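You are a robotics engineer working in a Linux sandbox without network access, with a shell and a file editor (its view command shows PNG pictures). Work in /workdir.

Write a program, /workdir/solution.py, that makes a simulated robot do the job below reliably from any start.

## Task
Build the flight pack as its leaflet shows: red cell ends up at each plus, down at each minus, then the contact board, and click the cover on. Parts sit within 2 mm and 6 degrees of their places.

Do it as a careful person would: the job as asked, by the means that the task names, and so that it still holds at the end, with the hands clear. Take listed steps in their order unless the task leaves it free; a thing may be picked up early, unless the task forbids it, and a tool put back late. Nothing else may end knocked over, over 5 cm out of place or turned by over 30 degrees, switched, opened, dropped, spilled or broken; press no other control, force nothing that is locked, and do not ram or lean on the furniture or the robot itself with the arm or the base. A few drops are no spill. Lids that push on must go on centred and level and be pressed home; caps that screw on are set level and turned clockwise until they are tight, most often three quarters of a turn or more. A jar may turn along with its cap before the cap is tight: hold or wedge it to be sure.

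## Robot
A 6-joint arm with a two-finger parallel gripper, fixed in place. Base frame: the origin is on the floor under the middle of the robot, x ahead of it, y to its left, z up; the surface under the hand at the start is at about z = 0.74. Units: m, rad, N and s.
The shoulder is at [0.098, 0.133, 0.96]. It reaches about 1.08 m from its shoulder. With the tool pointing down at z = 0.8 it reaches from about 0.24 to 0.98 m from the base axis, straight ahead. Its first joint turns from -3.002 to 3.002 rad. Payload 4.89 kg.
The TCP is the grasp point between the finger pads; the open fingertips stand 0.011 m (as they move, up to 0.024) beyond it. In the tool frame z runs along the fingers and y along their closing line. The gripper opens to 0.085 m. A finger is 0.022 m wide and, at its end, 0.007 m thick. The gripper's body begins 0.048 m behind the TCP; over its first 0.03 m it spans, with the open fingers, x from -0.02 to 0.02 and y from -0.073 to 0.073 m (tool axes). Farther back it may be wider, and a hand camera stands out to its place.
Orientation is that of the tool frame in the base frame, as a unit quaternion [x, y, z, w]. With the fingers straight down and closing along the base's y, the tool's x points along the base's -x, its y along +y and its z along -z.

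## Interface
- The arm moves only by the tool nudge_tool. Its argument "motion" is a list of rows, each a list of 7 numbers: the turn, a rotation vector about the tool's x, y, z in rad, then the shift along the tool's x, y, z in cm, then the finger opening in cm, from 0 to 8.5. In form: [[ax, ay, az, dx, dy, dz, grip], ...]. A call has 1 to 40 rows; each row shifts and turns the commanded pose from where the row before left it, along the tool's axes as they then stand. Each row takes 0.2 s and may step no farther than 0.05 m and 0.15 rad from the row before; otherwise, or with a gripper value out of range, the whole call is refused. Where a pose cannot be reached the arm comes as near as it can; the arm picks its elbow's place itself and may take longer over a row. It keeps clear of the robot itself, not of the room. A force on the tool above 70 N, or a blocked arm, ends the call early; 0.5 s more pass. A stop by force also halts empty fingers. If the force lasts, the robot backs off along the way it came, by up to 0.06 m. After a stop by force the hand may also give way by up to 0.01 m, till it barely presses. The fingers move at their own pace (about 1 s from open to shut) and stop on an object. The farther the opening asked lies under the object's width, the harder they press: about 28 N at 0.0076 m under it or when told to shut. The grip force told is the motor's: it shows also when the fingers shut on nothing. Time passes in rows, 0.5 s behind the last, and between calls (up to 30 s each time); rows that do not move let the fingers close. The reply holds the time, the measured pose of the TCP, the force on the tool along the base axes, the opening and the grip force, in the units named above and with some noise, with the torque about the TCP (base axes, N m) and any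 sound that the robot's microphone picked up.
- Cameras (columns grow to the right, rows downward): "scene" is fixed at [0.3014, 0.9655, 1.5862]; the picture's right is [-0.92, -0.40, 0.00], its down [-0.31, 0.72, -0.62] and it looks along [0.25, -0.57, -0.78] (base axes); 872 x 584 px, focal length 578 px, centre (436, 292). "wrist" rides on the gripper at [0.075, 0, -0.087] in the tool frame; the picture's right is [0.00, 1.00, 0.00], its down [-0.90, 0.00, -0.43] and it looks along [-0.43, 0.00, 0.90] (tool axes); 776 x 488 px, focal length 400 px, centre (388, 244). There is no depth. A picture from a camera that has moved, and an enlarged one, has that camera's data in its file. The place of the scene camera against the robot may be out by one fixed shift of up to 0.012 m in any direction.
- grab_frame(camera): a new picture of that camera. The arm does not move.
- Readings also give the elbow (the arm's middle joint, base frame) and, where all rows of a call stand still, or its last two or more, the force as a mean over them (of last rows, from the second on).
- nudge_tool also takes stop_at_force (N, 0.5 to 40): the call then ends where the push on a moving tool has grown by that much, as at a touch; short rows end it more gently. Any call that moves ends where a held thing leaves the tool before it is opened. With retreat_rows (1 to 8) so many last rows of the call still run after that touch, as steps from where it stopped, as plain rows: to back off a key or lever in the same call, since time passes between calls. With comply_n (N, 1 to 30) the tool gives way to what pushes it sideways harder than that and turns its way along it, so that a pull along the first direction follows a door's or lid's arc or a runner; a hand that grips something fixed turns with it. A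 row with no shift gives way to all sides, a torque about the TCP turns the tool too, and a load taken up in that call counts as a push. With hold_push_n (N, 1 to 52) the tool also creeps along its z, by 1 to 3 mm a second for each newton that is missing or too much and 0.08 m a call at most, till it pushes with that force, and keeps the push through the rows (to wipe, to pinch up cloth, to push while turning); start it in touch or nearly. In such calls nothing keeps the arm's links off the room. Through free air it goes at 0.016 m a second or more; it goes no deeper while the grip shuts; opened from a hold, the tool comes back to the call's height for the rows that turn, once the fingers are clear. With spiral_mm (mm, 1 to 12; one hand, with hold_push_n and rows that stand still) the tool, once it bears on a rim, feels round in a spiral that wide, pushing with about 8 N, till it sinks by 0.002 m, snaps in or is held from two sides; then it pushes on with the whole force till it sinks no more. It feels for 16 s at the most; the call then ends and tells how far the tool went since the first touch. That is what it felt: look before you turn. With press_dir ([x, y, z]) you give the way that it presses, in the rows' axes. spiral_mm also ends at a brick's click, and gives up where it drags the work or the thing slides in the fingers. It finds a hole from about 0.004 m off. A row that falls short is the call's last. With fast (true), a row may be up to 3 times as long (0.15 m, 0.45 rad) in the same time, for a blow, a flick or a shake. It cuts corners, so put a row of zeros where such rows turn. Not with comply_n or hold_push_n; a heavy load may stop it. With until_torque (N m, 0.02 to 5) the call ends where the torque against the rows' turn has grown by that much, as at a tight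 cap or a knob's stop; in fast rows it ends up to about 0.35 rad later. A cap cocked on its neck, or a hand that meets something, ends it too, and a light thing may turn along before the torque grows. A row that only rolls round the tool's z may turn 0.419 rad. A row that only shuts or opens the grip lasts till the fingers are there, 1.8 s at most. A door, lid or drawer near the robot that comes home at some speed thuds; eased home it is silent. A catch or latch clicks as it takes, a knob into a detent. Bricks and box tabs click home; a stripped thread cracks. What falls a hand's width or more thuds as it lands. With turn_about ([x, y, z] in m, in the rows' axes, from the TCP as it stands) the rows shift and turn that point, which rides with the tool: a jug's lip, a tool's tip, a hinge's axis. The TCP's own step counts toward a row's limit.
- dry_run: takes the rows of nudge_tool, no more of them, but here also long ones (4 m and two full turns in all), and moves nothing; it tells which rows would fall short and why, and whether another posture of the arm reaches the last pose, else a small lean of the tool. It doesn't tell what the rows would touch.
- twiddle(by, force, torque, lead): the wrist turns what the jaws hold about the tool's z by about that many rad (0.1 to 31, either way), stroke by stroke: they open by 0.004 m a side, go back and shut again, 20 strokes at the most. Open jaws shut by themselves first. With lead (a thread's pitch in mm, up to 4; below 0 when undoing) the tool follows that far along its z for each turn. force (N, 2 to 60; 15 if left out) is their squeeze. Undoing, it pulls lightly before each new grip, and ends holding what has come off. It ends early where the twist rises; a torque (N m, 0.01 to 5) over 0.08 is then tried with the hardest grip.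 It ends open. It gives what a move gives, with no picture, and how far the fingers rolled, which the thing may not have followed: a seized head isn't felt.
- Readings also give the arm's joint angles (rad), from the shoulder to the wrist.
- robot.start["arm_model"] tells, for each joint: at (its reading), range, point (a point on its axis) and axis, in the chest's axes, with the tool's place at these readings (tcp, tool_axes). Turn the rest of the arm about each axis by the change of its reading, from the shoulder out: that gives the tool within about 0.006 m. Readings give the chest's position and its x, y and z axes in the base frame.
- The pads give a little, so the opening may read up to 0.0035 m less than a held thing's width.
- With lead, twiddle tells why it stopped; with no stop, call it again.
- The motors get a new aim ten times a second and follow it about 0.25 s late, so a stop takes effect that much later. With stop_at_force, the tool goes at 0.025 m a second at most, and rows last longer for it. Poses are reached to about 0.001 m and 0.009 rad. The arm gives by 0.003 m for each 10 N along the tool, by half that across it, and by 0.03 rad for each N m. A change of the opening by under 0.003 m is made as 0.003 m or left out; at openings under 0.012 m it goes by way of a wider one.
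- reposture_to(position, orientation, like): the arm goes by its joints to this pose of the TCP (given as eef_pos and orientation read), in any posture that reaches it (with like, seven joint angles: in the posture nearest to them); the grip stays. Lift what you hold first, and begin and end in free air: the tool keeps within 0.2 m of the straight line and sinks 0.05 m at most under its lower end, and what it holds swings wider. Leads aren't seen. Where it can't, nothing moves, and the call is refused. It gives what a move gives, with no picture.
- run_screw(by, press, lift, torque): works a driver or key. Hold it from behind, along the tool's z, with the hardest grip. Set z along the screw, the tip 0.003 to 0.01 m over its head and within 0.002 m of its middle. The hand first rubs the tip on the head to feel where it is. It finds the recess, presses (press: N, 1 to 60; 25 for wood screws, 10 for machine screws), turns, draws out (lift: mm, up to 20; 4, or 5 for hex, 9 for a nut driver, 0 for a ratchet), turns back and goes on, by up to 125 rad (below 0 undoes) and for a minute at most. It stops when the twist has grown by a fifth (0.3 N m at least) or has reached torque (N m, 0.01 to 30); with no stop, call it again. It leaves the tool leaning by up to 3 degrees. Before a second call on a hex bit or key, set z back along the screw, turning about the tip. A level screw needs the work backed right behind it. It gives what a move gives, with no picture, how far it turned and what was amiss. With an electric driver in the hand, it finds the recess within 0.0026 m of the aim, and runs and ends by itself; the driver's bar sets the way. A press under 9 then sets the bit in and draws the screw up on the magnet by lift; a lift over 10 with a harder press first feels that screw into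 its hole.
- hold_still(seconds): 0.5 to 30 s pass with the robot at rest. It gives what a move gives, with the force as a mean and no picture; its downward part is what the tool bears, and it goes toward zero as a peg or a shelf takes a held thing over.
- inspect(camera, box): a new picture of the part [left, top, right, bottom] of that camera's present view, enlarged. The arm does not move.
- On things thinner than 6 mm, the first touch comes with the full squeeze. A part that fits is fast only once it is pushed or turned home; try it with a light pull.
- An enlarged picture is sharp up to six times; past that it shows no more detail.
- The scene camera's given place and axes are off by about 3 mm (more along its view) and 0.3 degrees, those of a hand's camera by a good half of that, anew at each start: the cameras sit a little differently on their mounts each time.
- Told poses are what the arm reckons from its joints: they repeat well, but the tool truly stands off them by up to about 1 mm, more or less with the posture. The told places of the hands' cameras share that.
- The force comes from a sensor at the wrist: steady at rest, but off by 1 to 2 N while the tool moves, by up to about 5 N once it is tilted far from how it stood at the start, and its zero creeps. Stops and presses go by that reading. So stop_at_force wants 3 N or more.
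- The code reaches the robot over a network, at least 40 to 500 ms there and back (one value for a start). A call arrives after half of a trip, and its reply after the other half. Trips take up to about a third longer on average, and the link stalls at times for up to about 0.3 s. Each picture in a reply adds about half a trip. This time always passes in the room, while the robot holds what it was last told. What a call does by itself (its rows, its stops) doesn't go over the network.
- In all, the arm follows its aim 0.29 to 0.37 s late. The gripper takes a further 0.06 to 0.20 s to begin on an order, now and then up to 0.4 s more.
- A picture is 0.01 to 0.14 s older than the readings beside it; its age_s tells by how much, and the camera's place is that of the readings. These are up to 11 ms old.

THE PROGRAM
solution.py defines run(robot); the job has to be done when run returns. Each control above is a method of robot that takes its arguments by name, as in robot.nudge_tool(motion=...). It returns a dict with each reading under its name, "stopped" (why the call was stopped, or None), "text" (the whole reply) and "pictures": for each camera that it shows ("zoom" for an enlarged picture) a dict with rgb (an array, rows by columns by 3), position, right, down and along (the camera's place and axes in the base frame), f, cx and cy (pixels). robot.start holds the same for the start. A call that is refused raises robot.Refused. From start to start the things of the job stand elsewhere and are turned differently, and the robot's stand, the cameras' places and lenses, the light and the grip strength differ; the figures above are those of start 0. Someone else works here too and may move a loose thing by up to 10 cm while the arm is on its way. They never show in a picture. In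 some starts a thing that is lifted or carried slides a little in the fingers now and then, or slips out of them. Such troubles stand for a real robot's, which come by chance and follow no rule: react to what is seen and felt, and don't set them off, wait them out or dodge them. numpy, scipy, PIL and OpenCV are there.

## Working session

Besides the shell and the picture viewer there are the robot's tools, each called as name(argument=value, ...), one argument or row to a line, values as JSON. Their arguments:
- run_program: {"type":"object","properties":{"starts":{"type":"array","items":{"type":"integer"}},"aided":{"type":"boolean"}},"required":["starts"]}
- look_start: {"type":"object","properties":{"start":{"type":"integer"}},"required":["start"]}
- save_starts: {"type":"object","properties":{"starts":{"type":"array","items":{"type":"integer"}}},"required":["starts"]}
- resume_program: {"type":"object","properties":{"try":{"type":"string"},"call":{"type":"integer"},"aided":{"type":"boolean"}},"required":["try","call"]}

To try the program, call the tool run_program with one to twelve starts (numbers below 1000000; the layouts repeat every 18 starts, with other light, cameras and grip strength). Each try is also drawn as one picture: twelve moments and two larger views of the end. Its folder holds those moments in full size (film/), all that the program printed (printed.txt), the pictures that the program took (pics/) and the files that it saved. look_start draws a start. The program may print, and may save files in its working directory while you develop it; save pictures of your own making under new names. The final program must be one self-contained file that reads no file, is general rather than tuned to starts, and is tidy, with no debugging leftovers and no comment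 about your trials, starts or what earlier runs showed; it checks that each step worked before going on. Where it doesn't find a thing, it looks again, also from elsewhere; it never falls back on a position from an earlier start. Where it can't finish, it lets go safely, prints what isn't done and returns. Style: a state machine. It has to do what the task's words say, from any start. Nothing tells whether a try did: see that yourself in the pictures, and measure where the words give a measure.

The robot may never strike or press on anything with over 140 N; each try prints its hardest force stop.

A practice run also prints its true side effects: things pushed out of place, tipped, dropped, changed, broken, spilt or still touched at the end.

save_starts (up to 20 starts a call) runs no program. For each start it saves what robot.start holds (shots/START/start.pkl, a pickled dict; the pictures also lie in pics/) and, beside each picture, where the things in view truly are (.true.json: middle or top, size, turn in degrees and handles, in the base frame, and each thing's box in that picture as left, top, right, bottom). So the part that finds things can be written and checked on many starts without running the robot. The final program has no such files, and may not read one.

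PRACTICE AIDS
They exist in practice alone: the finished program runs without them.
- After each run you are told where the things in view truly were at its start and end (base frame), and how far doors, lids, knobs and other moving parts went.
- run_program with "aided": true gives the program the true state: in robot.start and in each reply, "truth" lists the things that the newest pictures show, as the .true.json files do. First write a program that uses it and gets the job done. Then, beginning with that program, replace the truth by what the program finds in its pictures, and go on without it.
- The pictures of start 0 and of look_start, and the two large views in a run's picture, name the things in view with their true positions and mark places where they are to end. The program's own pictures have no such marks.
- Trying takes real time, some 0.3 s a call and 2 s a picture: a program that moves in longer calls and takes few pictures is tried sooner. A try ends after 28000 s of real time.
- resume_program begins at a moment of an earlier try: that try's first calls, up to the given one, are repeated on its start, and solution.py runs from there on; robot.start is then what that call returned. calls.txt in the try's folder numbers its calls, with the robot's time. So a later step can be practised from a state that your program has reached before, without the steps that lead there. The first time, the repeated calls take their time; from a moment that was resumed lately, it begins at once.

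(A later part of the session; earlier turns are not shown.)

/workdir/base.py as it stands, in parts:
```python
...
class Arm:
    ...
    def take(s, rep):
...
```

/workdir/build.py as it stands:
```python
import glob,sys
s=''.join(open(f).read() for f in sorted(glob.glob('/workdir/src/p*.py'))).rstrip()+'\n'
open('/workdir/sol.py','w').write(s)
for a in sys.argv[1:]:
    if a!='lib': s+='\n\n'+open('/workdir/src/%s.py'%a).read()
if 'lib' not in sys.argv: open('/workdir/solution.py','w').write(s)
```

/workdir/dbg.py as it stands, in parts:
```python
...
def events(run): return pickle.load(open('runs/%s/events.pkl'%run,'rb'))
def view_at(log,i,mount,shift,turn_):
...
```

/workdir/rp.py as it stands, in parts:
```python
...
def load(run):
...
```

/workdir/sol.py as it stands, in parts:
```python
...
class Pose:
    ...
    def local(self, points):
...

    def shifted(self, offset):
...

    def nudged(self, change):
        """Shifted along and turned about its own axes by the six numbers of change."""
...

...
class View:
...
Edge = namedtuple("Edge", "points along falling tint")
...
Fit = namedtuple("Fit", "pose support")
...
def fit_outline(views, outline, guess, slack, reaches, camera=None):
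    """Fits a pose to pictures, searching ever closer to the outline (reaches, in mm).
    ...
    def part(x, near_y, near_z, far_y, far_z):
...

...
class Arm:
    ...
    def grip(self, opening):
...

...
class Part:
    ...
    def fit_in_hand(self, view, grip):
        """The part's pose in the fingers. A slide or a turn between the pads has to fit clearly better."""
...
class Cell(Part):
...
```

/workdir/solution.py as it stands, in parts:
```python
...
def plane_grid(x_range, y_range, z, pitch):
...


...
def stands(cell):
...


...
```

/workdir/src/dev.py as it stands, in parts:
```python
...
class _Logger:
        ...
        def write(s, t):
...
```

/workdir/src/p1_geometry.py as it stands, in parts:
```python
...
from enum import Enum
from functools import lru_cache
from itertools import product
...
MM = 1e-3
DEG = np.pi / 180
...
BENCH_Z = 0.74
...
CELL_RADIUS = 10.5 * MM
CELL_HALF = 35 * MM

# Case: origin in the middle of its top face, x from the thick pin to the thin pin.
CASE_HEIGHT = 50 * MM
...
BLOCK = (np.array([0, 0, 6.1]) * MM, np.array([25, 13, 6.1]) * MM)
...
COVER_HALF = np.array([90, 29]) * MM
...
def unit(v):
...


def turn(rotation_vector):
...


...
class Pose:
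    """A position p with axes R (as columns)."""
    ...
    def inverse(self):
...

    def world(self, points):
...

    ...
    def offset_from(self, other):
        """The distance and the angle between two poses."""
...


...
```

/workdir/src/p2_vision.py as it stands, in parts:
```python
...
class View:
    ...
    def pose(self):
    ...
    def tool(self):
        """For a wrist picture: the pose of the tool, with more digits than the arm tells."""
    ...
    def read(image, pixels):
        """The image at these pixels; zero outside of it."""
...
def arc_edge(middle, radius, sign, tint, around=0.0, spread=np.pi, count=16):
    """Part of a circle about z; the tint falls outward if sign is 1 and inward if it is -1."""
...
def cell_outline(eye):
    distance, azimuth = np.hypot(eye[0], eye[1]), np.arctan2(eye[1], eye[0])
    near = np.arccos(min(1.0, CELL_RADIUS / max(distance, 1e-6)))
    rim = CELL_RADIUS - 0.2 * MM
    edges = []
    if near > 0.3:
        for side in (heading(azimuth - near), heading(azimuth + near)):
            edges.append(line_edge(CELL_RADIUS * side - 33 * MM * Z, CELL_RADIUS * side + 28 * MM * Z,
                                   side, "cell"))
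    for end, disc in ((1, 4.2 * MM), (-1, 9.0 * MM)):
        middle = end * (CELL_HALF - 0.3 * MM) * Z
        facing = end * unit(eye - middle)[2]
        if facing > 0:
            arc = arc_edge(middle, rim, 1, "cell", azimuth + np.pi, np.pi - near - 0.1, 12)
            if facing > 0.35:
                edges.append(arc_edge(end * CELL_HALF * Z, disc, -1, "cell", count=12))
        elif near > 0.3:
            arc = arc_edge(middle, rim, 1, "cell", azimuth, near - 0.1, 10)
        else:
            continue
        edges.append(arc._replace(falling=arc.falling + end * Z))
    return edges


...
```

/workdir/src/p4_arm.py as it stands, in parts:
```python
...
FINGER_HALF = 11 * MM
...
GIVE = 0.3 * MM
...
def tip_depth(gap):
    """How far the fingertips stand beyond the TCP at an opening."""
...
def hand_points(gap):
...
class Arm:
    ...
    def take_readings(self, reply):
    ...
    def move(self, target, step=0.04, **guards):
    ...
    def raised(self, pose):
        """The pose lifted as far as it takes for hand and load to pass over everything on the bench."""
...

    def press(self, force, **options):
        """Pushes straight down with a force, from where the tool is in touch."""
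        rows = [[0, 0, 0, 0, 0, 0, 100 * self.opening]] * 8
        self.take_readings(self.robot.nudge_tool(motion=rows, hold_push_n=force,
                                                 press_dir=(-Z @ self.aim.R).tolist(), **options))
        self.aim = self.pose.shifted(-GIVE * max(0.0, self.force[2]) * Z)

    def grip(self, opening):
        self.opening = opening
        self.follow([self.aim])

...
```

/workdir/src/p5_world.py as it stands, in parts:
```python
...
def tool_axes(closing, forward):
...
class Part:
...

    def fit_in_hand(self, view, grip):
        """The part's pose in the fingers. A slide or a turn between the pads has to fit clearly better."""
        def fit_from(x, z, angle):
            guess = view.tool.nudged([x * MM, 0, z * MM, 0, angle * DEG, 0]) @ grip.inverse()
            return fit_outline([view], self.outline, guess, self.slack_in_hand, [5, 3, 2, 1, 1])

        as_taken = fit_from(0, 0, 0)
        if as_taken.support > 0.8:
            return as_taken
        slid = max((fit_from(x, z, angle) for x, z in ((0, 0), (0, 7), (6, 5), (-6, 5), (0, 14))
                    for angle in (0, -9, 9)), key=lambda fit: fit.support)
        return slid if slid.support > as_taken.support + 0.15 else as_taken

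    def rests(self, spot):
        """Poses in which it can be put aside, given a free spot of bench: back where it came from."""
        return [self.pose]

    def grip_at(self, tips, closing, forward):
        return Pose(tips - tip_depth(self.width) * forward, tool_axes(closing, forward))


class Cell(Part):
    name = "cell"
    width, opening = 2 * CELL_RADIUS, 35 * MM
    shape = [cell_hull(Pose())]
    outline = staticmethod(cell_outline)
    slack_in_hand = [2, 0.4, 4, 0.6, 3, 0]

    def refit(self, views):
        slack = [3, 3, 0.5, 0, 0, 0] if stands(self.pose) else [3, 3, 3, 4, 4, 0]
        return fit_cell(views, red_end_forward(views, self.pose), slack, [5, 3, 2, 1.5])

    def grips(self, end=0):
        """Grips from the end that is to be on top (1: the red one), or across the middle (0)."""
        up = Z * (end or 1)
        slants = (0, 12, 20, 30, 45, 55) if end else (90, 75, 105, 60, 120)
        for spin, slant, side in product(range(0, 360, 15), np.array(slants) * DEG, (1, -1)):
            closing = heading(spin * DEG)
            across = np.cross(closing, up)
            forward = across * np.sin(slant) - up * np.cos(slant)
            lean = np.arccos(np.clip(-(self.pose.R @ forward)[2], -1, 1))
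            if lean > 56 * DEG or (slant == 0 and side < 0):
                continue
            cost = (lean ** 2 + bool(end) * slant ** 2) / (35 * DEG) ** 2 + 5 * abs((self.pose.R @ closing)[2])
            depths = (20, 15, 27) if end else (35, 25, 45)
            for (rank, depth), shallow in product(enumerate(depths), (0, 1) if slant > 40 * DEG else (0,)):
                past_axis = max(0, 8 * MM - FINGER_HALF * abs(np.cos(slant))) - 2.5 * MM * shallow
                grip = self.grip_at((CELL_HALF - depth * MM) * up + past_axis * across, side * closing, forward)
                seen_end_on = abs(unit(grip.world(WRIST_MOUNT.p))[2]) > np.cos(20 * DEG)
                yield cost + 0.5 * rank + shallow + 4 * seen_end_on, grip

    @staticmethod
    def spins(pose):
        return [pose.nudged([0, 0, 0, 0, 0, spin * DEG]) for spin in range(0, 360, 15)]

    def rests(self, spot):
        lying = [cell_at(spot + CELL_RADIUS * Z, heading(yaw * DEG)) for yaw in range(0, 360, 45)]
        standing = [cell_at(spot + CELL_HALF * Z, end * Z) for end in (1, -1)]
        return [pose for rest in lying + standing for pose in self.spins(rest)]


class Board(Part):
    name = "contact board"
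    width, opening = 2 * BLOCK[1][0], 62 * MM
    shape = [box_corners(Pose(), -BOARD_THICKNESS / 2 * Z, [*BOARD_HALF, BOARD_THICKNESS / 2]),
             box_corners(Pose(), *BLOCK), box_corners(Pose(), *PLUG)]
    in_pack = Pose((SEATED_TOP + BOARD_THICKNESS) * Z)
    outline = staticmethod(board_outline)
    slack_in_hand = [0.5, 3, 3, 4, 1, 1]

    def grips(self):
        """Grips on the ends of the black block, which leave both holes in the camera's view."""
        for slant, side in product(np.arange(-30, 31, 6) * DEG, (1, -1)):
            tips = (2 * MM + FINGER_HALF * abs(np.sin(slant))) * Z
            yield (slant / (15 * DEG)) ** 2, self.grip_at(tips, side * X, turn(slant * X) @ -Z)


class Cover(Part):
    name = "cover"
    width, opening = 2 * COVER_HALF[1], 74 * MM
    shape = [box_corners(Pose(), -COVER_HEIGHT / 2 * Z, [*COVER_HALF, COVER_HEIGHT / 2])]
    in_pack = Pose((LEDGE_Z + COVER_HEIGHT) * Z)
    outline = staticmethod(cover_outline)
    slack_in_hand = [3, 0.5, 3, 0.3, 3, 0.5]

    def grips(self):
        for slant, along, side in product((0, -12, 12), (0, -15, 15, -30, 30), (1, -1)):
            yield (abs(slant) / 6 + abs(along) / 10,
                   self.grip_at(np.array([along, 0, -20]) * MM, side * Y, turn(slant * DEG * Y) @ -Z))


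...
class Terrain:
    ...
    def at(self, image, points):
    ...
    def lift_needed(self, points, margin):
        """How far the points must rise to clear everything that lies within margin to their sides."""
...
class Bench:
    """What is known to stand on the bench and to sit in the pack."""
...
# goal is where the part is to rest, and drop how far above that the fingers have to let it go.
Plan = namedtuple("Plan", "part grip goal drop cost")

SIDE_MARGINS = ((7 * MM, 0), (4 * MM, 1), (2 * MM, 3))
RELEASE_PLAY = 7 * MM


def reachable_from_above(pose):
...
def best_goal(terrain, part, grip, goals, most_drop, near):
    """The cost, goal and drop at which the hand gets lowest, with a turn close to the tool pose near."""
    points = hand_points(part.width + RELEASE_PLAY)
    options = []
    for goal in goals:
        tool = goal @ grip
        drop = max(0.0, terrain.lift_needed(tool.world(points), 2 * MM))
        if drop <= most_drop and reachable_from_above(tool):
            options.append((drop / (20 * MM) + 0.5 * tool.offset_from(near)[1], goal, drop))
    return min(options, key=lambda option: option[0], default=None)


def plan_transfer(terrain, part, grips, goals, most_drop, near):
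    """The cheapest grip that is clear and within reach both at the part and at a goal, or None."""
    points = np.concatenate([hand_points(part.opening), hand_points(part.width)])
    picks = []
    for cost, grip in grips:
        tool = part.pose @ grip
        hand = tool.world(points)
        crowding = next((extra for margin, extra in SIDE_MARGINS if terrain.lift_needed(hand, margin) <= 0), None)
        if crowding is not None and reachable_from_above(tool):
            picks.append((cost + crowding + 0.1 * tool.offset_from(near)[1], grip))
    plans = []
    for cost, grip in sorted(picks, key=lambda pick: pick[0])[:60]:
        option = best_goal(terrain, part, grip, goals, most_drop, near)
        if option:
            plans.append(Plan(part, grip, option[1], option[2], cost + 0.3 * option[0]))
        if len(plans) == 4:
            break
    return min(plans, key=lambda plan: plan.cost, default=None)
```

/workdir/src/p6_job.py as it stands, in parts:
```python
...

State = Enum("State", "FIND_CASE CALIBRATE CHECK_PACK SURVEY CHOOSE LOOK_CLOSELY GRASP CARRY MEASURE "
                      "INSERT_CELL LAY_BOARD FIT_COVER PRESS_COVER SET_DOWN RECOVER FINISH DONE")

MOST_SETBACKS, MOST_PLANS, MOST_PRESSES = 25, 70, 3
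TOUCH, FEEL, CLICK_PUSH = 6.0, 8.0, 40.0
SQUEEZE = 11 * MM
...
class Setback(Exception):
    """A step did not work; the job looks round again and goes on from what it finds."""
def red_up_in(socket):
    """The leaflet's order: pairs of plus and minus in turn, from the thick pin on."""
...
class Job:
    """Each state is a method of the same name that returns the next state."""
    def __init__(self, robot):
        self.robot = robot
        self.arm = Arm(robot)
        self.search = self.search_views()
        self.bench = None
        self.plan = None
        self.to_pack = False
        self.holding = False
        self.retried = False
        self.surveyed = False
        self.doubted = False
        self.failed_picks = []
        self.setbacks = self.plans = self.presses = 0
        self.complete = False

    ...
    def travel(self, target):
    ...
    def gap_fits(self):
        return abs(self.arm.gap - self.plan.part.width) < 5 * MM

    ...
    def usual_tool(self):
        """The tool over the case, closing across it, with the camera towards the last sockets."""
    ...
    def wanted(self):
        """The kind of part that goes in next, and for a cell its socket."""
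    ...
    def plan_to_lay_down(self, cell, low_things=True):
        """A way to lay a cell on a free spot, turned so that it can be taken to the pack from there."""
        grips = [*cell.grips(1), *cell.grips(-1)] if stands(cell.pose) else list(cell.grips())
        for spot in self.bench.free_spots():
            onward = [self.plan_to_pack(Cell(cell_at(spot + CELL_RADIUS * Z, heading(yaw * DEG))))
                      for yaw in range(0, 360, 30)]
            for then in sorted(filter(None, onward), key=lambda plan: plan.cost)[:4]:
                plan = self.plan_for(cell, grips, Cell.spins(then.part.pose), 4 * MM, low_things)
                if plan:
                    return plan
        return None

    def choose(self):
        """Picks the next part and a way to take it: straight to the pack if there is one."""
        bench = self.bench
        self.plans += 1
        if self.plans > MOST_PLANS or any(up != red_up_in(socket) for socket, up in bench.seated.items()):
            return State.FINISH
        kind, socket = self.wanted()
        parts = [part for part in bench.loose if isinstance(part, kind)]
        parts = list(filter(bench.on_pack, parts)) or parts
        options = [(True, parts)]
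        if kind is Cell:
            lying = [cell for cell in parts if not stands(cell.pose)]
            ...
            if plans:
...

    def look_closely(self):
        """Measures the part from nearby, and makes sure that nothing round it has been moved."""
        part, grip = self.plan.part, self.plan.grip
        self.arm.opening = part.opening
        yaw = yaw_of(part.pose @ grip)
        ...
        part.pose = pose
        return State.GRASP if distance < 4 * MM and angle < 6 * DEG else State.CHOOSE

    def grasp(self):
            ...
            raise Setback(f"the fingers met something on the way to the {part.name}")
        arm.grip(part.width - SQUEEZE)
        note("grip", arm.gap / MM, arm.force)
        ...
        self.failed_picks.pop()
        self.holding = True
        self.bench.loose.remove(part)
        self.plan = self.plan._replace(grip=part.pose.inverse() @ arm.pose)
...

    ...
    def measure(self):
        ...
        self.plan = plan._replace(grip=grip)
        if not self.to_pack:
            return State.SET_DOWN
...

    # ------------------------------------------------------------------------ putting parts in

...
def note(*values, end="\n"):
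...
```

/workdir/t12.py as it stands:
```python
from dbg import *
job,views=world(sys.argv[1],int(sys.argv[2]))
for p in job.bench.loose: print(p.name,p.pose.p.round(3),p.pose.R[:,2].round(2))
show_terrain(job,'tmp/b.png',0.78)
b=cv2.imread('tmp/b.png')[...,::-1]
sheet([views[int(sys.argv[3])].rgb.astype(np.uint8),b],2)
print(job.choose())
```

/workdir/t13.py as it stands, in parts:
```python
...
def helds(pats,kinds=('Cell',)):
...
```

```bash
cd /workdir && cat > t15.py <<'EOF'
from t13 import *
rng=np.random.default_rng(0); R=[]
for n,(run,log,e) in enumerate(helds(['016','017'])):
    if e[5]>0.7 and n%4: continue
    v=view_at(log,e[1],*e[6:]); grip=Pose(*e[3]); part=Cell(Pose())
    f=part.fit_in_hand(v,grip); t=min((x['centre'] for x in v.truth if 'lith' in x['name']),key=lambda c:np.linalg.norm(f.pose.p-c))
    g2=f.pose.inverse()@v.tool; down=v.tool.R.T@-Z
    d=rng.uniform(3,9)*MM*down; d[1]=0; a=rng.uniform(-7,7)*DEG
    g2=g2@Pose(d,turn(a*Y))
    f2=part.fit_in_hand(v,g2); foot=-np.sign(f.pose.R[2,2]+1e-9)*CELL_HALF*Z
    R.append([f.support,*((f.pose.p-t)/MM),f2.support,*((f2.pose.world(foot)-f.pose.world(foot))/MM)])
R=np.array(R); print(len(R)); np.set_printoptions(suppress=True,precision=2)
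print(np.percentile(R,[0,5,50,95,100],axis=0)); print('slide misses',(np.hypot(R[:,5],R[:,6])>1).sum())
EOF
python3 t15.py; python3 - <<'EOF'
p='/workdir/src/p2_vision.py'; s=open(p).read()
s=s.replace('''                                   side, "cell"))
    for end''','''                                   side, "cell"))
    if distance > 0.35 * np.linalg.norm(eye):
        band = arc_edge(RED_BAND_Z * Z, CELL_RADIUS, 1, "red", azimuth, 0.7 * near, 12)
        edges.append(band._replace(falling=np.tile(-Z, (12, 1))))
    for end''')
open(p,'w').write(s)
p='/workdir/src/p1_geometry.py'; s=open(p).read()
s=s.replace("CELL_HALF = 35 * MM\n","CELL_HALF = 35 * MM\nRED_BAND_Z = 23.4 * MM\n"); open(p,'w').write(s)
EOF
python3 build.py dev; python3 t15.py
```

```text
79
[[ 0.43 -0.85 -1.65 -0.84  0.3  -0.98 -8.55 -5.68]
 [ 0.55 -0.68 -0.8  -0.45  0.4  -0.41 -5.7  -5.53]
 [ 0.76  0.07 -0.08  0.29  0.58  0.02 -0.27  0.12]
 [ 0.94  0.91  0.72  1.41  0.78  0.84  3.04  7.22]
 [ 0.98  1.96  1.98  1.9   0.97  1.34  6.72 11.44]]
slide misses 55
79
[[  0.55  -0.83  -1.63  -0.92   0.39  -2.11 -11.48  -6.69]
 [  0.6   -0.71  -0.75  -0.57   0.48  -0.76  -3.74  -5.51]
 [  0.78   0.03   0.01   0.25   0.64  -0.04   0.     0.03]
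 [  0.96   0.92   0.84   2.02   0.85   0.82   5.14   8.51]
 [  1.     1.87   1.64   2.51   1.     1.67   7.56  10.14]]
slide misses 57
```

```bash
cd /workdir && python3 - <<'EOF'
import re
p='/workdir/src/p5_world.py'; s=open(p).read()
old=s[s.index("    def fit_in_hand"):s.index("    def rests(self, spot):")]
new='''    def fit_in_hand(self, view, grip):
        """The part's pose in the fingers, where it may have slid along the pads or turned between them."""
        def outline(eye):
            return [Edge(grip.local(edge.points), edge.along @ grip.R, edge.falling @ grip.R, edge.tint)
                    for edge in self.outline(grip.world(eye))]

        def fit_from(sunk, angle):
            guess = view.tool.shifted(-sunk * MM * Z).nudged([0, 0, 0, 0, angle * DEG, 0])
            pose, support = fit_outline([view], outline, guess, [3, 0.4, 4, 0.6, 4, 0.6], [5, 3, 2, 1, 1])
            return Fit(pose @ grip.inverse(), support)

        as_taken = fit_from(0, 0)
        slid = max((fit_from(*slide) for slide in product((0, 5, 10, 15), (0, -7, 7, -14, 14))),
                   key=lambda fit: fit.support)
        return slid if slid.support > as_taken.support + 0.1 else as_taken

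'''
s=s.replace(old,new); s=re.sub(r"    slack_in_hand = .*\n","",s); open(p,'w').write(s)
EOF
python3 build.py dev; time python3 t15.py
```

```text
79
[[ 0.51 -0.85 -0.77 -1.13  0.6  -0.24 -1.47 -1.53]
 [ 0.66 -0.74 -0.29 -1.03  0.66 -0.09 -0.38 -0.59]
 [ 0.82 -0.02  0.47 -0.3   0.82 -0.02 -0.01  0.01]
 [ 0.96  0.9   1.16  0.58  0.96  0.06  0.37  1.05]
 [ 1.    1.91  1.71  1.42  0.98  0.59  1.13  3.59]]
slide misses 2
real	0m30.041s
user	0m29.507s
sys	0m0.210s
```

```bash
cd /workdir && sed -i 's/RED_BAND_Z = 23.4/RED_BAND_Z = 23/' src/p1_geometry.py && python3 build.py dev && python3 t15.py && cat > t16.py <<'EOF'
from t13 import *
rng=np.random.default_rng(0); np.set_printoptions(suppress=True,precision=2,linewidth=150)
for kind,key,mid,pt in ((Board,'green contact',5.6*MM*Z,0*Z),(Cover,'cover',-27*MM*Z,-54*MM*Z)):
  R=[]
  for n,(run,log,e) in enumerate(helds(['016','017'],(kind.__name__,))):
    v=view_at(log,e[1],*e[6:]); grip=Pose(*e[3]); part=kind(Pose())
    f=part.fit_in_hand(v,grip); t=next(x['centre'] for x in v.truth if key in x['name'])
    for k in range(3):
        g2=f.pose.inverse()@v.tool; down=v.tool.R.T@-Z
        d=rng.uniform(3,9)*MM*down; d[1]=0; a=rng.uniform(-9,9)*DEG
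        f2=part.fit_in_hand(v,g2@Pose(d,turn(a*Y)))
        R.append([f.support,*((f.pose.world(mid)-t)/MM),f2.support,*((f2.pose.world(pt)-f.pose.world(pt))/MM),f2.pose.offset_from(f.pose)[1]/DEG])
  R=np.array(R); print(len(R)); print(np.percentile(R,[0,5,50,95,100],axis=0))
EOF
python3 t16.py; python3 t6.py | cut -c1-130 | tail -9
```

```text
79
[[ 0.48 -0.92 -0.84 -1.91  0.5  -0.24 -0.52 -1.24]
 [ 0.64 -0.75 -0.37 -1.33  0.66 -0.07 -0.4  -0.62]
 [ 0.8  -0.03  0.34  0.01  0.82 -0.01 -0.01  0.01]
 [ 0.94  0.88  1.32  1.05  0.96  0.07  0.44  1.41]
 [ 0.98  1.83  2.34  1.52  0.98  0.87  2.73  1.74]]
slide misses 1
51
[[ 0.69 -1.05 -0.78 -0.17  0.68 -0.09 -0.27 -0.04  0.01]
 [ 0.69 -0.91 -0.65 -0.13  0.73 -0.03 -0.16 -0.03  0.02]
 [ 0.82 -0.07  0.02  0.26  0.83  0.01  0.02  0.    0.11]
 [ 0.94  0.89  0.93  0.95  0.97  0.08  0.14  0.08  1.29]
 [ 0.94  0.94  1.09  1.11  0.98  0.13  0.15  1.25  5.35]]
51
[[ 0.9  -0.69 -0.58  0.05  0.91 -0.06 -0.03 -0.02  0.02]
 [ 0.92 -0.67 -0.57  0.18  0.93 -0.04 -0.02 -0.    0.02]
 [ 0.97  0.04  0.18  0.68  0.97  0.04  0.    0.01  0.06]
 [ 0.98  0.62  0.66  1.12  0.99  0.1   0.03  0.02  0.13]
 [ 0.99  0.72  0.66  1.28  0.99  0.11  0.03  0.03  0.14]]
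9 12 t 3.3 max [1.2 0.8 1.6 0. ] mean [-0.7  0.   0.7  0. ] BAD [] MISS []
10 11 t 3.0 max [0.5 0.8 2.  0. ] mean [-0.1  0.4  0.8  0. ] BAD [] MISS [([0.507, 0.01, 0.781], 180)]
11 12 t 3.7 max [1.  1.7 1.7 0. ] mean [ 0.3 -0.6  0.4  0. ] BAD [] MISS []
12 12 t 3.0 max [1.7 1.9 1.9 0. ] mean [-0.6 -1.3  0.4  0. ] BAD [] MISS []
13 12 t 3.4 max [0.7 1.  2.2 0. ] mean [0.2 0.5 1.3 0. ] BAD [] MISS []
14 12 t 3.2 max [1.6 1.3 1.9 0. ] mean [ 0.9 -0.8  0.9  0. ] BAD [] MISS []
15 12 t 3.8 max [1.1 0.6 2.  0. ] mean [-0.1 -0.   1.   0. ] BAD [] MISS []
16 12 t 4.1 max [0.9 1.2 1.8 0.1] mean [0.4 0.8 0.7 0. ] BAD [] MISS []
17 12 t 3.0 max [0.8 1.  1.2 0. ] mean [-0.1  0.5  0.4  0. ] BAD [] MISS []
```

```bash
cd /workdir && sed -i 's/RED_BAND_Z = 23 /RED_BAND_Z = 23.3 /' src/p1_geometry.py && python3 - <<'EOF'
p='/workdir/src/p5_world.py'; s=open(p).read()
def rep(a,b):
    global s
    assert a in s,a
    s=s.replace(a,b)
rep('''    def grip_at(self, tips, closing, forward):
        return Pose(tips - tip_depth(self.width) * forward, tool_axes(closing, forward))
''','''    def width_along(self, closing):
        return self.width

    def grip_at(self, tips, closing, forward):
        return Pose(tips - tip_depth(self.width_along(closing)) * forward, tool_axes(closing, forward))
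''')
rep("    width, opening = 2 * CELL_RADIUS, 35 * MM\n","")
rep("    width, opening = 2 * BLOCK[1][0], 62 * MM\n","    width = 2 * BLOCK[1][0]\n")
rep("    width, opening = 2 * COVER_HALF[1], 74 * MM\n","    width = 2 * COVER_HALF[1]\n")
rep('''    def grips(self, end=0):''','''    def width_along(self, closing):
        return 2 * (CELL_HALF if abs(closing[2]) > 0.7 else CELL_RADIUS)

    def grips(self, end=0):''')
rep('''    @staticmethod
    def spins(pose):''','''    def grips_by_ends(self):
        """Grips along the axis of a lying cell, which need no room at its sides."""
        down = unit(-self.pose.R[2] * (1, 1, 0))
        for slant, side in product(np.array([0, -12, 12, -24, 24]) * DEG, (1, -1)):
            forward = turn(slant * Z) @ down
            past_axis = 7.5 * MM - FINGER_HALF * abs(np.sin(slant))
            yield 6 + (slant / (15 * DEG)) ** 2, self.grip_at(past_axis * forward, side * Z, forward)

    @staticmethod
    def spins(pose):''')
rep('''        for slant, along, side in product((0, -12, 12), (0, -15, 15, -30, 30), (1, -1)):''',
    '''        for slant, along, side in product((0, -12, 12, -24, 24), range(-60, 61, 15), (1, -1)):''')
rep('''Plan = namedtuple("Plan", "part grip goal drop cost")''','''Plan = namedtuple("Plan", "part grip width goal drop cost")''')
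rep('''RELEASE_PLAY = 7 * MM
''','''GRASP_PLAY, RELEASE_PLAY = 14 * MM, 7 * MM
''')
rep("points = hand_points(part.width + RELEASE_PLAY)","points = hand_points(part.width_along(grip.R[:, 1]) + RELEASE_PLAY)")
rep('''    points = np.concatenate([hand_points(part.opening), hand_points(part.width)])
    picks = []
    for cost, grip in grips:
        tool = part.pose @ grip
        hand = tool.world(points)
''','''    picks = []
    for cost, grip in grips:
        tool, width = part.pose @ grip, part.width_along(grip.R[:, 1])
        hand = tool.world(np.concatenate([hand_points(width + GRASP_PLAY), hand_points(width)]))
''')
rep("picks.append((cost + crowding + 0.1 * tool.offset_from(near)[1], grip))","picks.append((cost + crowding + 0.1 * tool.offset_from(near)[1], grip, width))")
rep("for cost, grip in sorted(picks,","for cost, grip, width in sorted(picks,")
rep("Plan(part, grip, option[1]","Plan(part, grip, width, option[1]")
s=s.rstrip()+'''


def plan_roll(bench, cell, near):
    """A way to roll a cell that lies on the bench to its freer side under the shut fingertips, or None."""
    pose, terrain = cell.pose, bench.terrain(cell)
    if abs(pose.p[2] - BENCH_Z - CELL_RADIUS) > 2 * MM:
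        return None

    def blocked(way):
        strip = plane_grid((12 * MM, 42 * MM), (-CELL_HALF, CELL_HALF), 0, 2 * MM).reshape(-1, 3)
        taken = terrain.at(terrain.heights, pose.p + strip @ np.array([way, pose.R[:, 2], Z])) > BENCH_Z + MM
        return (taken / strip[:, 0]).sum()

    way = min((pose.R[:, 1], -pose.R[:, 1]), key=blocked)
    tall_things = bench.terrain(cell, low_things=False)
    plans = []
    for behind, slant, side in product(np.array([8, 4, 0, -3]) * MM, np.arange(-30, 31, 15) * DEG, (1, -1)):
        forward = turn(slant * way) @ -Z
        tool = Pose(pose.p + CELL_RADIUS * Z - behind * way - tip_depth(0.0) * forward,
                    tool_axes(side * np.cross(forward, way), forward))
        rolled = (behind + 8 * MM) * way
        hand = np.concatenate([tool.shifted(share * rolled).world(hand_points(0.0)) for share in (0, 1, 2)])
        if tall_things.lift_needed(hand, 2 * MM) < 4 * MM and reachable_from_above(tool):
            cost = 2 * abs(slant) - behind / (8 * MM) + 0.1 * tool.offset_from(near)[1]
            plans.append(Plan(cell, pose.inverse() @ tool, 0.0, pose.shifted(rolled), 0.0, cost))
    return min(plans, key=lambda plan: plan.cost, default=None)


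'''
open(p,'w').write(s)

p='/workdir/src/p4_arm.py'; s=open(p).read()
old=s[s.index("    def press(self"):s.index("    def grip(self")]
rep(old,'''    def press(self, force, slide=(0, 0, 0), **options):
        """Pushes straight down with a force from where the tool is in touch, and slides along meanwhile."""
        rows = [[0, 0, 0, *(100 * (slide @ self.aim.R) / 10).tolist(), 100 * self.opening]] * 10
        self.take_readings(self.robot.nudge_tool(motion=rows, hold_push_n=force,
                                                 press_dir=(-Z @ self.aim.R).tolist(), **options))
        self.aim = self.pose.shifted(-GIVE * max(0.0, self.force[2]) * Z)

''')
open(p,'w').write(s)

p='/workdir/src/p6_job.py'; s=open(p).read()
rep('''"FIND_CASE CALIBRATE CHECK_PACK SURVEY CHOOSE LOOK_CLOSELY GRASP CARRY MEASURE "''','''"FIND_CASE CALIBRATE CHECK_PACK SURVEY CHOOSE LOOK_CLOSELY ROLL_CELL GRASP CARRY MEASURE "''')
rep("MOST_SETBACKS, MOST_PLANS, MOST_PRESSES = 25, 70, 3","MOST_SETBACKS, MOST_PLANS, MOST_PRESSES, MOST_ROLLS = 25, 90, 3, 4")
rep("        self.to_pack = False\n","        self.purpose = None\n")
rep("self.setbacks = self.plans = self.presses = 0","self.setbacks = self.plans = self.presses = self.rolls = 0")
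rep("abs(self.arm.gap - self.plan.part.width) < 5 * MM","abs(self.arm.gap - self.plan.width) < 5 * MM")
rep("else list(cell.grips())","else [*cell.grips(), *cell.grips_by_ends()]")
old=s[s.index("    def choose(self):"):s.index("    def look_closely(self):")]
rep(old,'''    def options(self):
        """The ways to go on, best first: each a purpose, a planner and the parts to try it on."""
        bench = self.bench
        kind, socket = self.wanted()
        parts = [part for part in bench.loose if isinstance(part, kind)]
        parts = list(filter(bench.on_pack, parts)) or parts
        if kind is Cell:
            lying = [cell for cell in parts if not stands(cell.pose)]
            ready = [cell for cell in parts if stands(cell.pose) and (cell.pose.R[2, 2] > 0) == red_up_in(socket)]
            ways = [(State.INSERT_CELL, self.plan_to_pack, ready), (State.INSERT_CELL, self.plan_to_pack, lying),
                    (State.SET_DOWN, self.plan_to_lay_down, lying or ready or parts)]
        else:
            lying, ways = [], [(State.LAY_BOARD if kind is Board else State.FIT_COVER, self.plan_to_pack, parts)]
        yield from ways
        if self.surveyed:
            if self.rolls < MOST_ROLLS:
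                yield State.ROLL_CELL, partial(plan_roll, bench, near=self.usual_tool()), lying
            for purpose, planner, parts in ways:
                yield purpose, partial(planner, low_things=False), parts

    def choose(self):
        """Picks the next part and a way to take it: straight to the pack if there is one."""
        bench = self.bench
        self.plans += 1
        if self.plans > MOST_PLANS or any(up != red_up_in(socket) for socket, up in bench.seated.items()):
            return State.FINISH
        for self.purpose, planner, parts in self.options():
            plans = list(filter(None, map(planner, parts)))
            if plans:
                self.plan = min(plans, key=lambda plan: plan.cost + np.linalg.norm(plan.part.pose.p - bench.case.p))
                note("PLAN", self.purpose.name, self.wanted()[1], getattr(planner, 'keywords', {}).get('low_things', ''), self.plan.part.pose.p, self.plan.part.pose.R[:, 2], self.plan.cost, self.plan.drop, (self.plan.part.pose @ self.plan.grip).R[:, 2])
                return State.LOOK_CLOSELY
        if not self.surveyed:
            return State.SURVEY
        if self.failed_picks:
            self.failed_picks = []
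            return State.CHOOSE
        print(f"No {self.wanted()[0].name} was found that the hand can take.")
        return State.FINISH

''')
rep("self.arm.opening = part.opening","self.arm.opening = self.plan.width and self.plan.width + GRASP_PLAY")
rep('''        return State.GRASP if distance < 4 * MM and angle < 6 * DEG else State.CHOOSE
''','''        if distance > 4 * MM or angle > 6 * DEG:
            return State.CHOOSE
        return State.ROLL_CELL if self.purpose is State.ROLL_CELL else State.GRASP

    def roll_cell(self):
        """Rolls a hemmed-in cell a little way into the open; the fingertips go twice as far as it does."""
        arm, plan = self.arm, self.plan
        tool = plan.part.pose @ plan.grip
        self.rolls += 1
        self.travel(arm.raised(tool))
        arrived = arm.move(tool.shifted(-4 * MM * Z), 5 * MM, stop_at_force=TOUCH)
        note("roll", (arm.pose.p - tool.p) / MM, (plan.goal.p - plan.part.pose.p) / MM)
        if arrived or arm.pose.p[2] > tool.p[2] + 6 * MM:
            raise Setback("the fingertips did not come down on the cell")
        arm.press(TOUCH, slide=2 * (plan.goal.p - plan.part.pose.p) * (1, 1, 0))
        note("rolled", (arm.pose.p - tool.p) / MM, arm.force)
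        return State.SURVEY
''')
rep("arm.grip(part.width - SQUEEZE)","arm.grip(self.plan.width - SQUEEZE)")
rep("        self.holding = True\n","        self.holding, self.rolls = True, 0\n")
old=s[s.index("        if not self.to_pack:"):s.index("    # ------------------------------------------------------------------------ putting parts in")]
rep(old,"        return self.purpose\n\n")
open(p,'w').write(s)
p='/workdir/src/p1_geometry.py'; s=open(p).read()
rep("from functools import lru_cache","from functools import lru_cache, partial")
open(p,'w').write(s)
EOF
cat > mkresume.py <<'EOF'
"""python3 mkresume.py run survey_index [extra python]: builds solution.py that starts at SURVEY with that survey's state; prints the call to resume from"""
import sys,pickle,subprocess,numpy as np
run=sys.argv[1]; e=[e for e in pickle.load(open('runs/%s/events.pkl'%run,'rb')) if e[0]=='survey'][int(sys.argv[2])]
log=pickle.load(open('runs/%s/log.pkl'%run,'rb'))
_,a,b,case,seated,inp,mount,sh,tu=e
L=lambda x:'np.array(%r)'%np.asarray(x).tolist()
open('src/rs.py','w').write(f'''
def run(robot):
    robot.start = dict(robot.start, pictures=robot.grab_frame(camera="wrist")["pictures"])
    job = Job(robot); c = job.arm.camera
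    job.arm.camera_offsets = [0] * 9
    c.mount = Pose({L(mount[0])}, {L(mount[1])}); c.told_shift = {L(sh)}; c.told_turn = {L(tu)}
    job.bench = b = Bench(Pose({L(case[0])}, {L(case[1])})); b.measured = True; b.seated = {seated!r}
    if {inp}: b.in_pack = [Board(b.case @ Board.in_pack)]
    job.find_case = lambda: State.SURVEY
    {sys.argv[3] if len(sys.argv)>3 else ''}
    job.run()
''')
subprocess.run('python3 build.py rs dev',shell=True); print('resume at call',a,log[a][0])
EOF
python3 build.py dev; time python3 t12.py 017_start31 -1 4; python3 mkresume.py 017_start31 -1
```

```text
survey 3 1 True True
cell [0.703 0.154 0.783] [-0. -0. -1.]
cell [0.652 0.17  0.782] [-0. -0. -1.]
cell [0.799 0.547 0.75 ] [ 0.04 -1.    0.  ]
contact board [0.846 0.518 0.759] [0.01 0.   1.  ]
cover [0.862 0.281 0.794] [ 0.02 -0.    1.  ]
PLAN ROLL_CELL 9  [0.799 0.547 0.75 ] [ 0.038 -0.999  0.   ] -0.321 0.0 [-0.01   0.259 -0.966]
State.LOOK_CLOSELY
resume at call 239 nudge_tool
real	0m19.814s
user	0m19.064s
sys	0m0.420s
```

resume_program(
  try="017_start31",
  call=239,
  aided=true,
)

```text
start 31: the program ran to its end; ended at 957 s after 152 calls; force stops 0; side effects: none; picture: runs/018_start31/film.png
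truly, at the start (base frame, m): purple lithium cell middle [0.657, 0.69, 0.775], turned -67.0 degrees; purple lithium cell middle [0.588, 0.319, 0.775], turned 124.0 degrees; purple lithium cell middle [0.614, 0.553, 0.781], turned 4.0 degrees; purple lithium cell middle [0.618, 0.499, 0.781], turned 4.0 degrees; purple lithium cell middle [0.636, 0.667, 0.75], turned 6.0 degrees; purple lithium cell middle [0.755, 0.649, 0.775], turned -112.0 degrees; purple lithium cell middle [0.685, 0.272, 0.781], turned -18.0 degrees; purple lithium cell middle [0.737, 0.255, 0.781], turned -18.0 degrees; purple lithium cell middle [0.749, 0.573, 0.775], turned 14.0 degrees; purple lithium cell middle [0.72, 0.204, 0.781], turned -18.0 degrees; purple lithium cell middle [0.652, 0.169, 0.781], turned -18.0 degrees; purple lithium cell middle [0.704, 0.153, 0.781], turned -18.0 degrees; green contact board middle [0.841, 0.518, 0.764], turned -101.0 degrees; pack cover middle [0.862, 0.28, 0.767], turned -80.0 degrees; green cell stand middle [0.694, 0.212, 0.752], turned -108.0 degrees; green signal lead middle [0.802, 0.04, 0.743]
truly, at the end (base frame, m): pack cover middle [0.747, 0.41, 0.807], turned -90.0 degrees; cell case middle [0.747, 0.41, 0.782], turned -90.0 degrees; contact board rest middle [0.842, 0.518, 0.748], turned -101.0 degrees; white cell stand middle [0.641, 0.555, 0.752], turned -86.0 degrees; green cell stand middle [0.694, 0.212, 0.752], turned -108.0 degrees; flight pack leaflet middle [1.068, 0.378, 0.873], turned -98.0 degrees; green signal plug middle [0.911, 0.062, 0.746], turned -90.0 degrees; green signal lead middle [0.802, 0.04, 0.743]
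   [148 nudge_tool] None | snap
The pack is built.
```

```bash
cd /workdir && ls && cat runs/018_start31/notes.txt | head -100; cat runs/018_start31/printed.txt | tail -30; wc -l src/*.py
```

```text
base.py
build.py
chk.py
dbg.py
g1.py
g2.py
g3.py
g4.py
geo.py
mkresume.py
mont.py
pics
rp.py
runs
shots
sol.py
solution.py
src
start0
t1.py
t10.py
t11.py
t12.py
t13.py
t14.py
t15.py
t16.py
t2.py
t3.py
t4.py
t5.py
t6.py
t7.py
t8.py
t9.py
tmp
survey 3 1 True True
#18 PLAN ROLL_CELL 9  [0.799 0.547 0.75 ] [ 0.028 -1.     0.   ] -0.32 0.0 [-0.007  0.259 -0.966]
  close 0.81 [ 0.139 -0.688  0.   ] roll [-0.277  0.31   0.267] [-16.1   0.2   0. ]
rolled [-32.2   0.7  -0.9] [ 0.3 -2.1  4.5]
survey 3 1 True True
#41 PLAN ROLL_CELL 9  [0.79 0.55 0.75] [ 0.246 -0.969  0.   ] 0.658 0.0 [-0.064  0.251 -0.966]
  close 0.762 [ 0.355 -0.554  0.   ] roll [ 0.019 -0.215  0.267] [-8.1 -1.4  0. ]
rolled [-14.9  -3.3   0.4] [2.2 0.3 7.6]
survey 3 1 True True
#64 PLAN SET_DOWN 9  [0.786 0.551 0.75 ] [ 0.294 -0.956  0.   ] 2.5 0.0 [-0.076  0.247 -0.966]
  close 0.836 [ 0.124 -0.374  0.   ] <err [-0.5  0.5 -0.5] tilt 90.0 90> grip 20.4 [-0.4 -0.5  1.6]
<err [-1.5  0.1  0.7] tilt 90.3 90>   held 0.784 [-0.074 -0.821 -0.329] [ 0.579  0.043 -0.454] set down -0.024 [ 0.2 -0.3  3.2]
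#77 PLAN INSERT_CELL 9  [ 0.639 -0.005  0.75 ] [0.866 0.5   0.   ] 3.8 0.013 [-0.612 -0.354 -0.707]
  close 0.836 [ 1.6 -0.1  0. ] <err [0.  0.3 0.5] tilt 90.0 90> grip 20.4 [-0.7 -0.4  2.5]
<err [-0.8  0.1  0.7] tilt 0.6 1>   held 0.75 [ 0.593 -0.404  0.056] [-0.068 -0.478 -0.216] hover [-0.3 -0.2 50.2] lowered 14.5 14.2 [-0.8 -1.1  2. ]
case [746.4 410.3] 10
#92 PLAN INSERT_CELL 10  [0.652 0.17  0.782] [-0. -0. -1.] 0.001 0.0 [ 0.  0. -1.]
  close 0.708 [ 0.016 -0.415 -0.168] <err [0.1 0.7 0.6] tilt 180.0 180> grip 20.9 [-0.2 -1.   1.2]
<err [ 0.1  0.9 -0.4] tilt 179.9 180>   held 0.733 [0.26  0.463 0.6  ] [ 0.158  0.079 -0.004] hover [-0.2 -0.5 50.5] lowered 0.968 1.0 [ 0.1 -0.3  1. ]
  socket 11 0.0 0.562
case [746.5 410.2] 11
#105 PLAN INSERT_CELL 11  [0.704 0.154 0.783] [-0. -0. -1.] 0.317 0.021 [ 0.  0. -1.]
  close 0.729 [-0.02  -0.9   -0.125] <err [-0.4 -0.2  1.7] tilt 180.0 180> grip 20.9 [-0.1 -0.7  1.2]
<err [0.3 1.2 0. ] tilt 179.8 180>   held 0.778 [0.2 1.1 1.8] [ 0.243  0.018 -0.002] hover [-0.5 -0.5 50.5] lowered 20.4 20.1 [-0.2 -0.6  0.5]
case [746.5 410.1] 12
#118 PLAN LAY_BOARD None  [0.846 0.518 0.759] [0.007 0.002 1.   ] 1.8 0.0 [ 0.294 -0.072 -0.953]
  close 0.914 [ 0.086 -0.856 -0.475] <err [-0.1 -0.1 -1.9] tilt 2.0 0> grip 50.0 [ 0.3 -0.1  0.9]
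<err [-0.  -0.1 -1.6] tilt 1.3 2>   held 0.882 [-0.029 -0.425 -0.664] [ 1.5  0.1 -0. ] hover [ 0.4 -0.1 15.7] lowered -0.304 -3.0 [ 0.2 -0.6  0.8]
contact board 0.916 [-0.275  0.172 -0.261] [1.2 0.2 0.1]
#132 PLAN FIT_COVER None  [0.862 0.281 0.794] [ 0.019 -0.002  1.   ] 0.018 0.0 [-0.019  0.002 -1.   ]
  close 0.975 [-0.053 -0.911  0.648] <err [-0.7  0.4  1.1] tilt 0.7 0> grip 58.0 [-0.8 -0.2  1.4]
<err [-0.7  0.7  0.8] tilt 0.1 0>   held 0.941 [-0.331  0.443 -0.555] [ 0.153  0.023 -0.017] hover [ 0.3  0.3 47.5] lowered 2.1 -3.0 [ 1.1 -0.4  3. ]
cover 0.986 [-0.   0.2  2.1] [-0.276  0.117 -0.017]

   [148 nudge_tool] None | snap
pressed -1.1 [-7.5 -3.5 39.5] snap
cover 0.986 [-0.272  0.924  0.723] [-0.166  0.109 -0.043]
The pack is built.
   [148 nudge_tool] None | snap
The pack is built.
   68 src/dev.py
  121 src/p1_geometry.py
  320 src/p2_vision.py
  221 src/p3_find.py
  220 src/p4_arm.py
  319 src/p5_world.py
  470 src/p6_job.py
   11 src/rs.py
   19 src/sv.py
 1769 total
```

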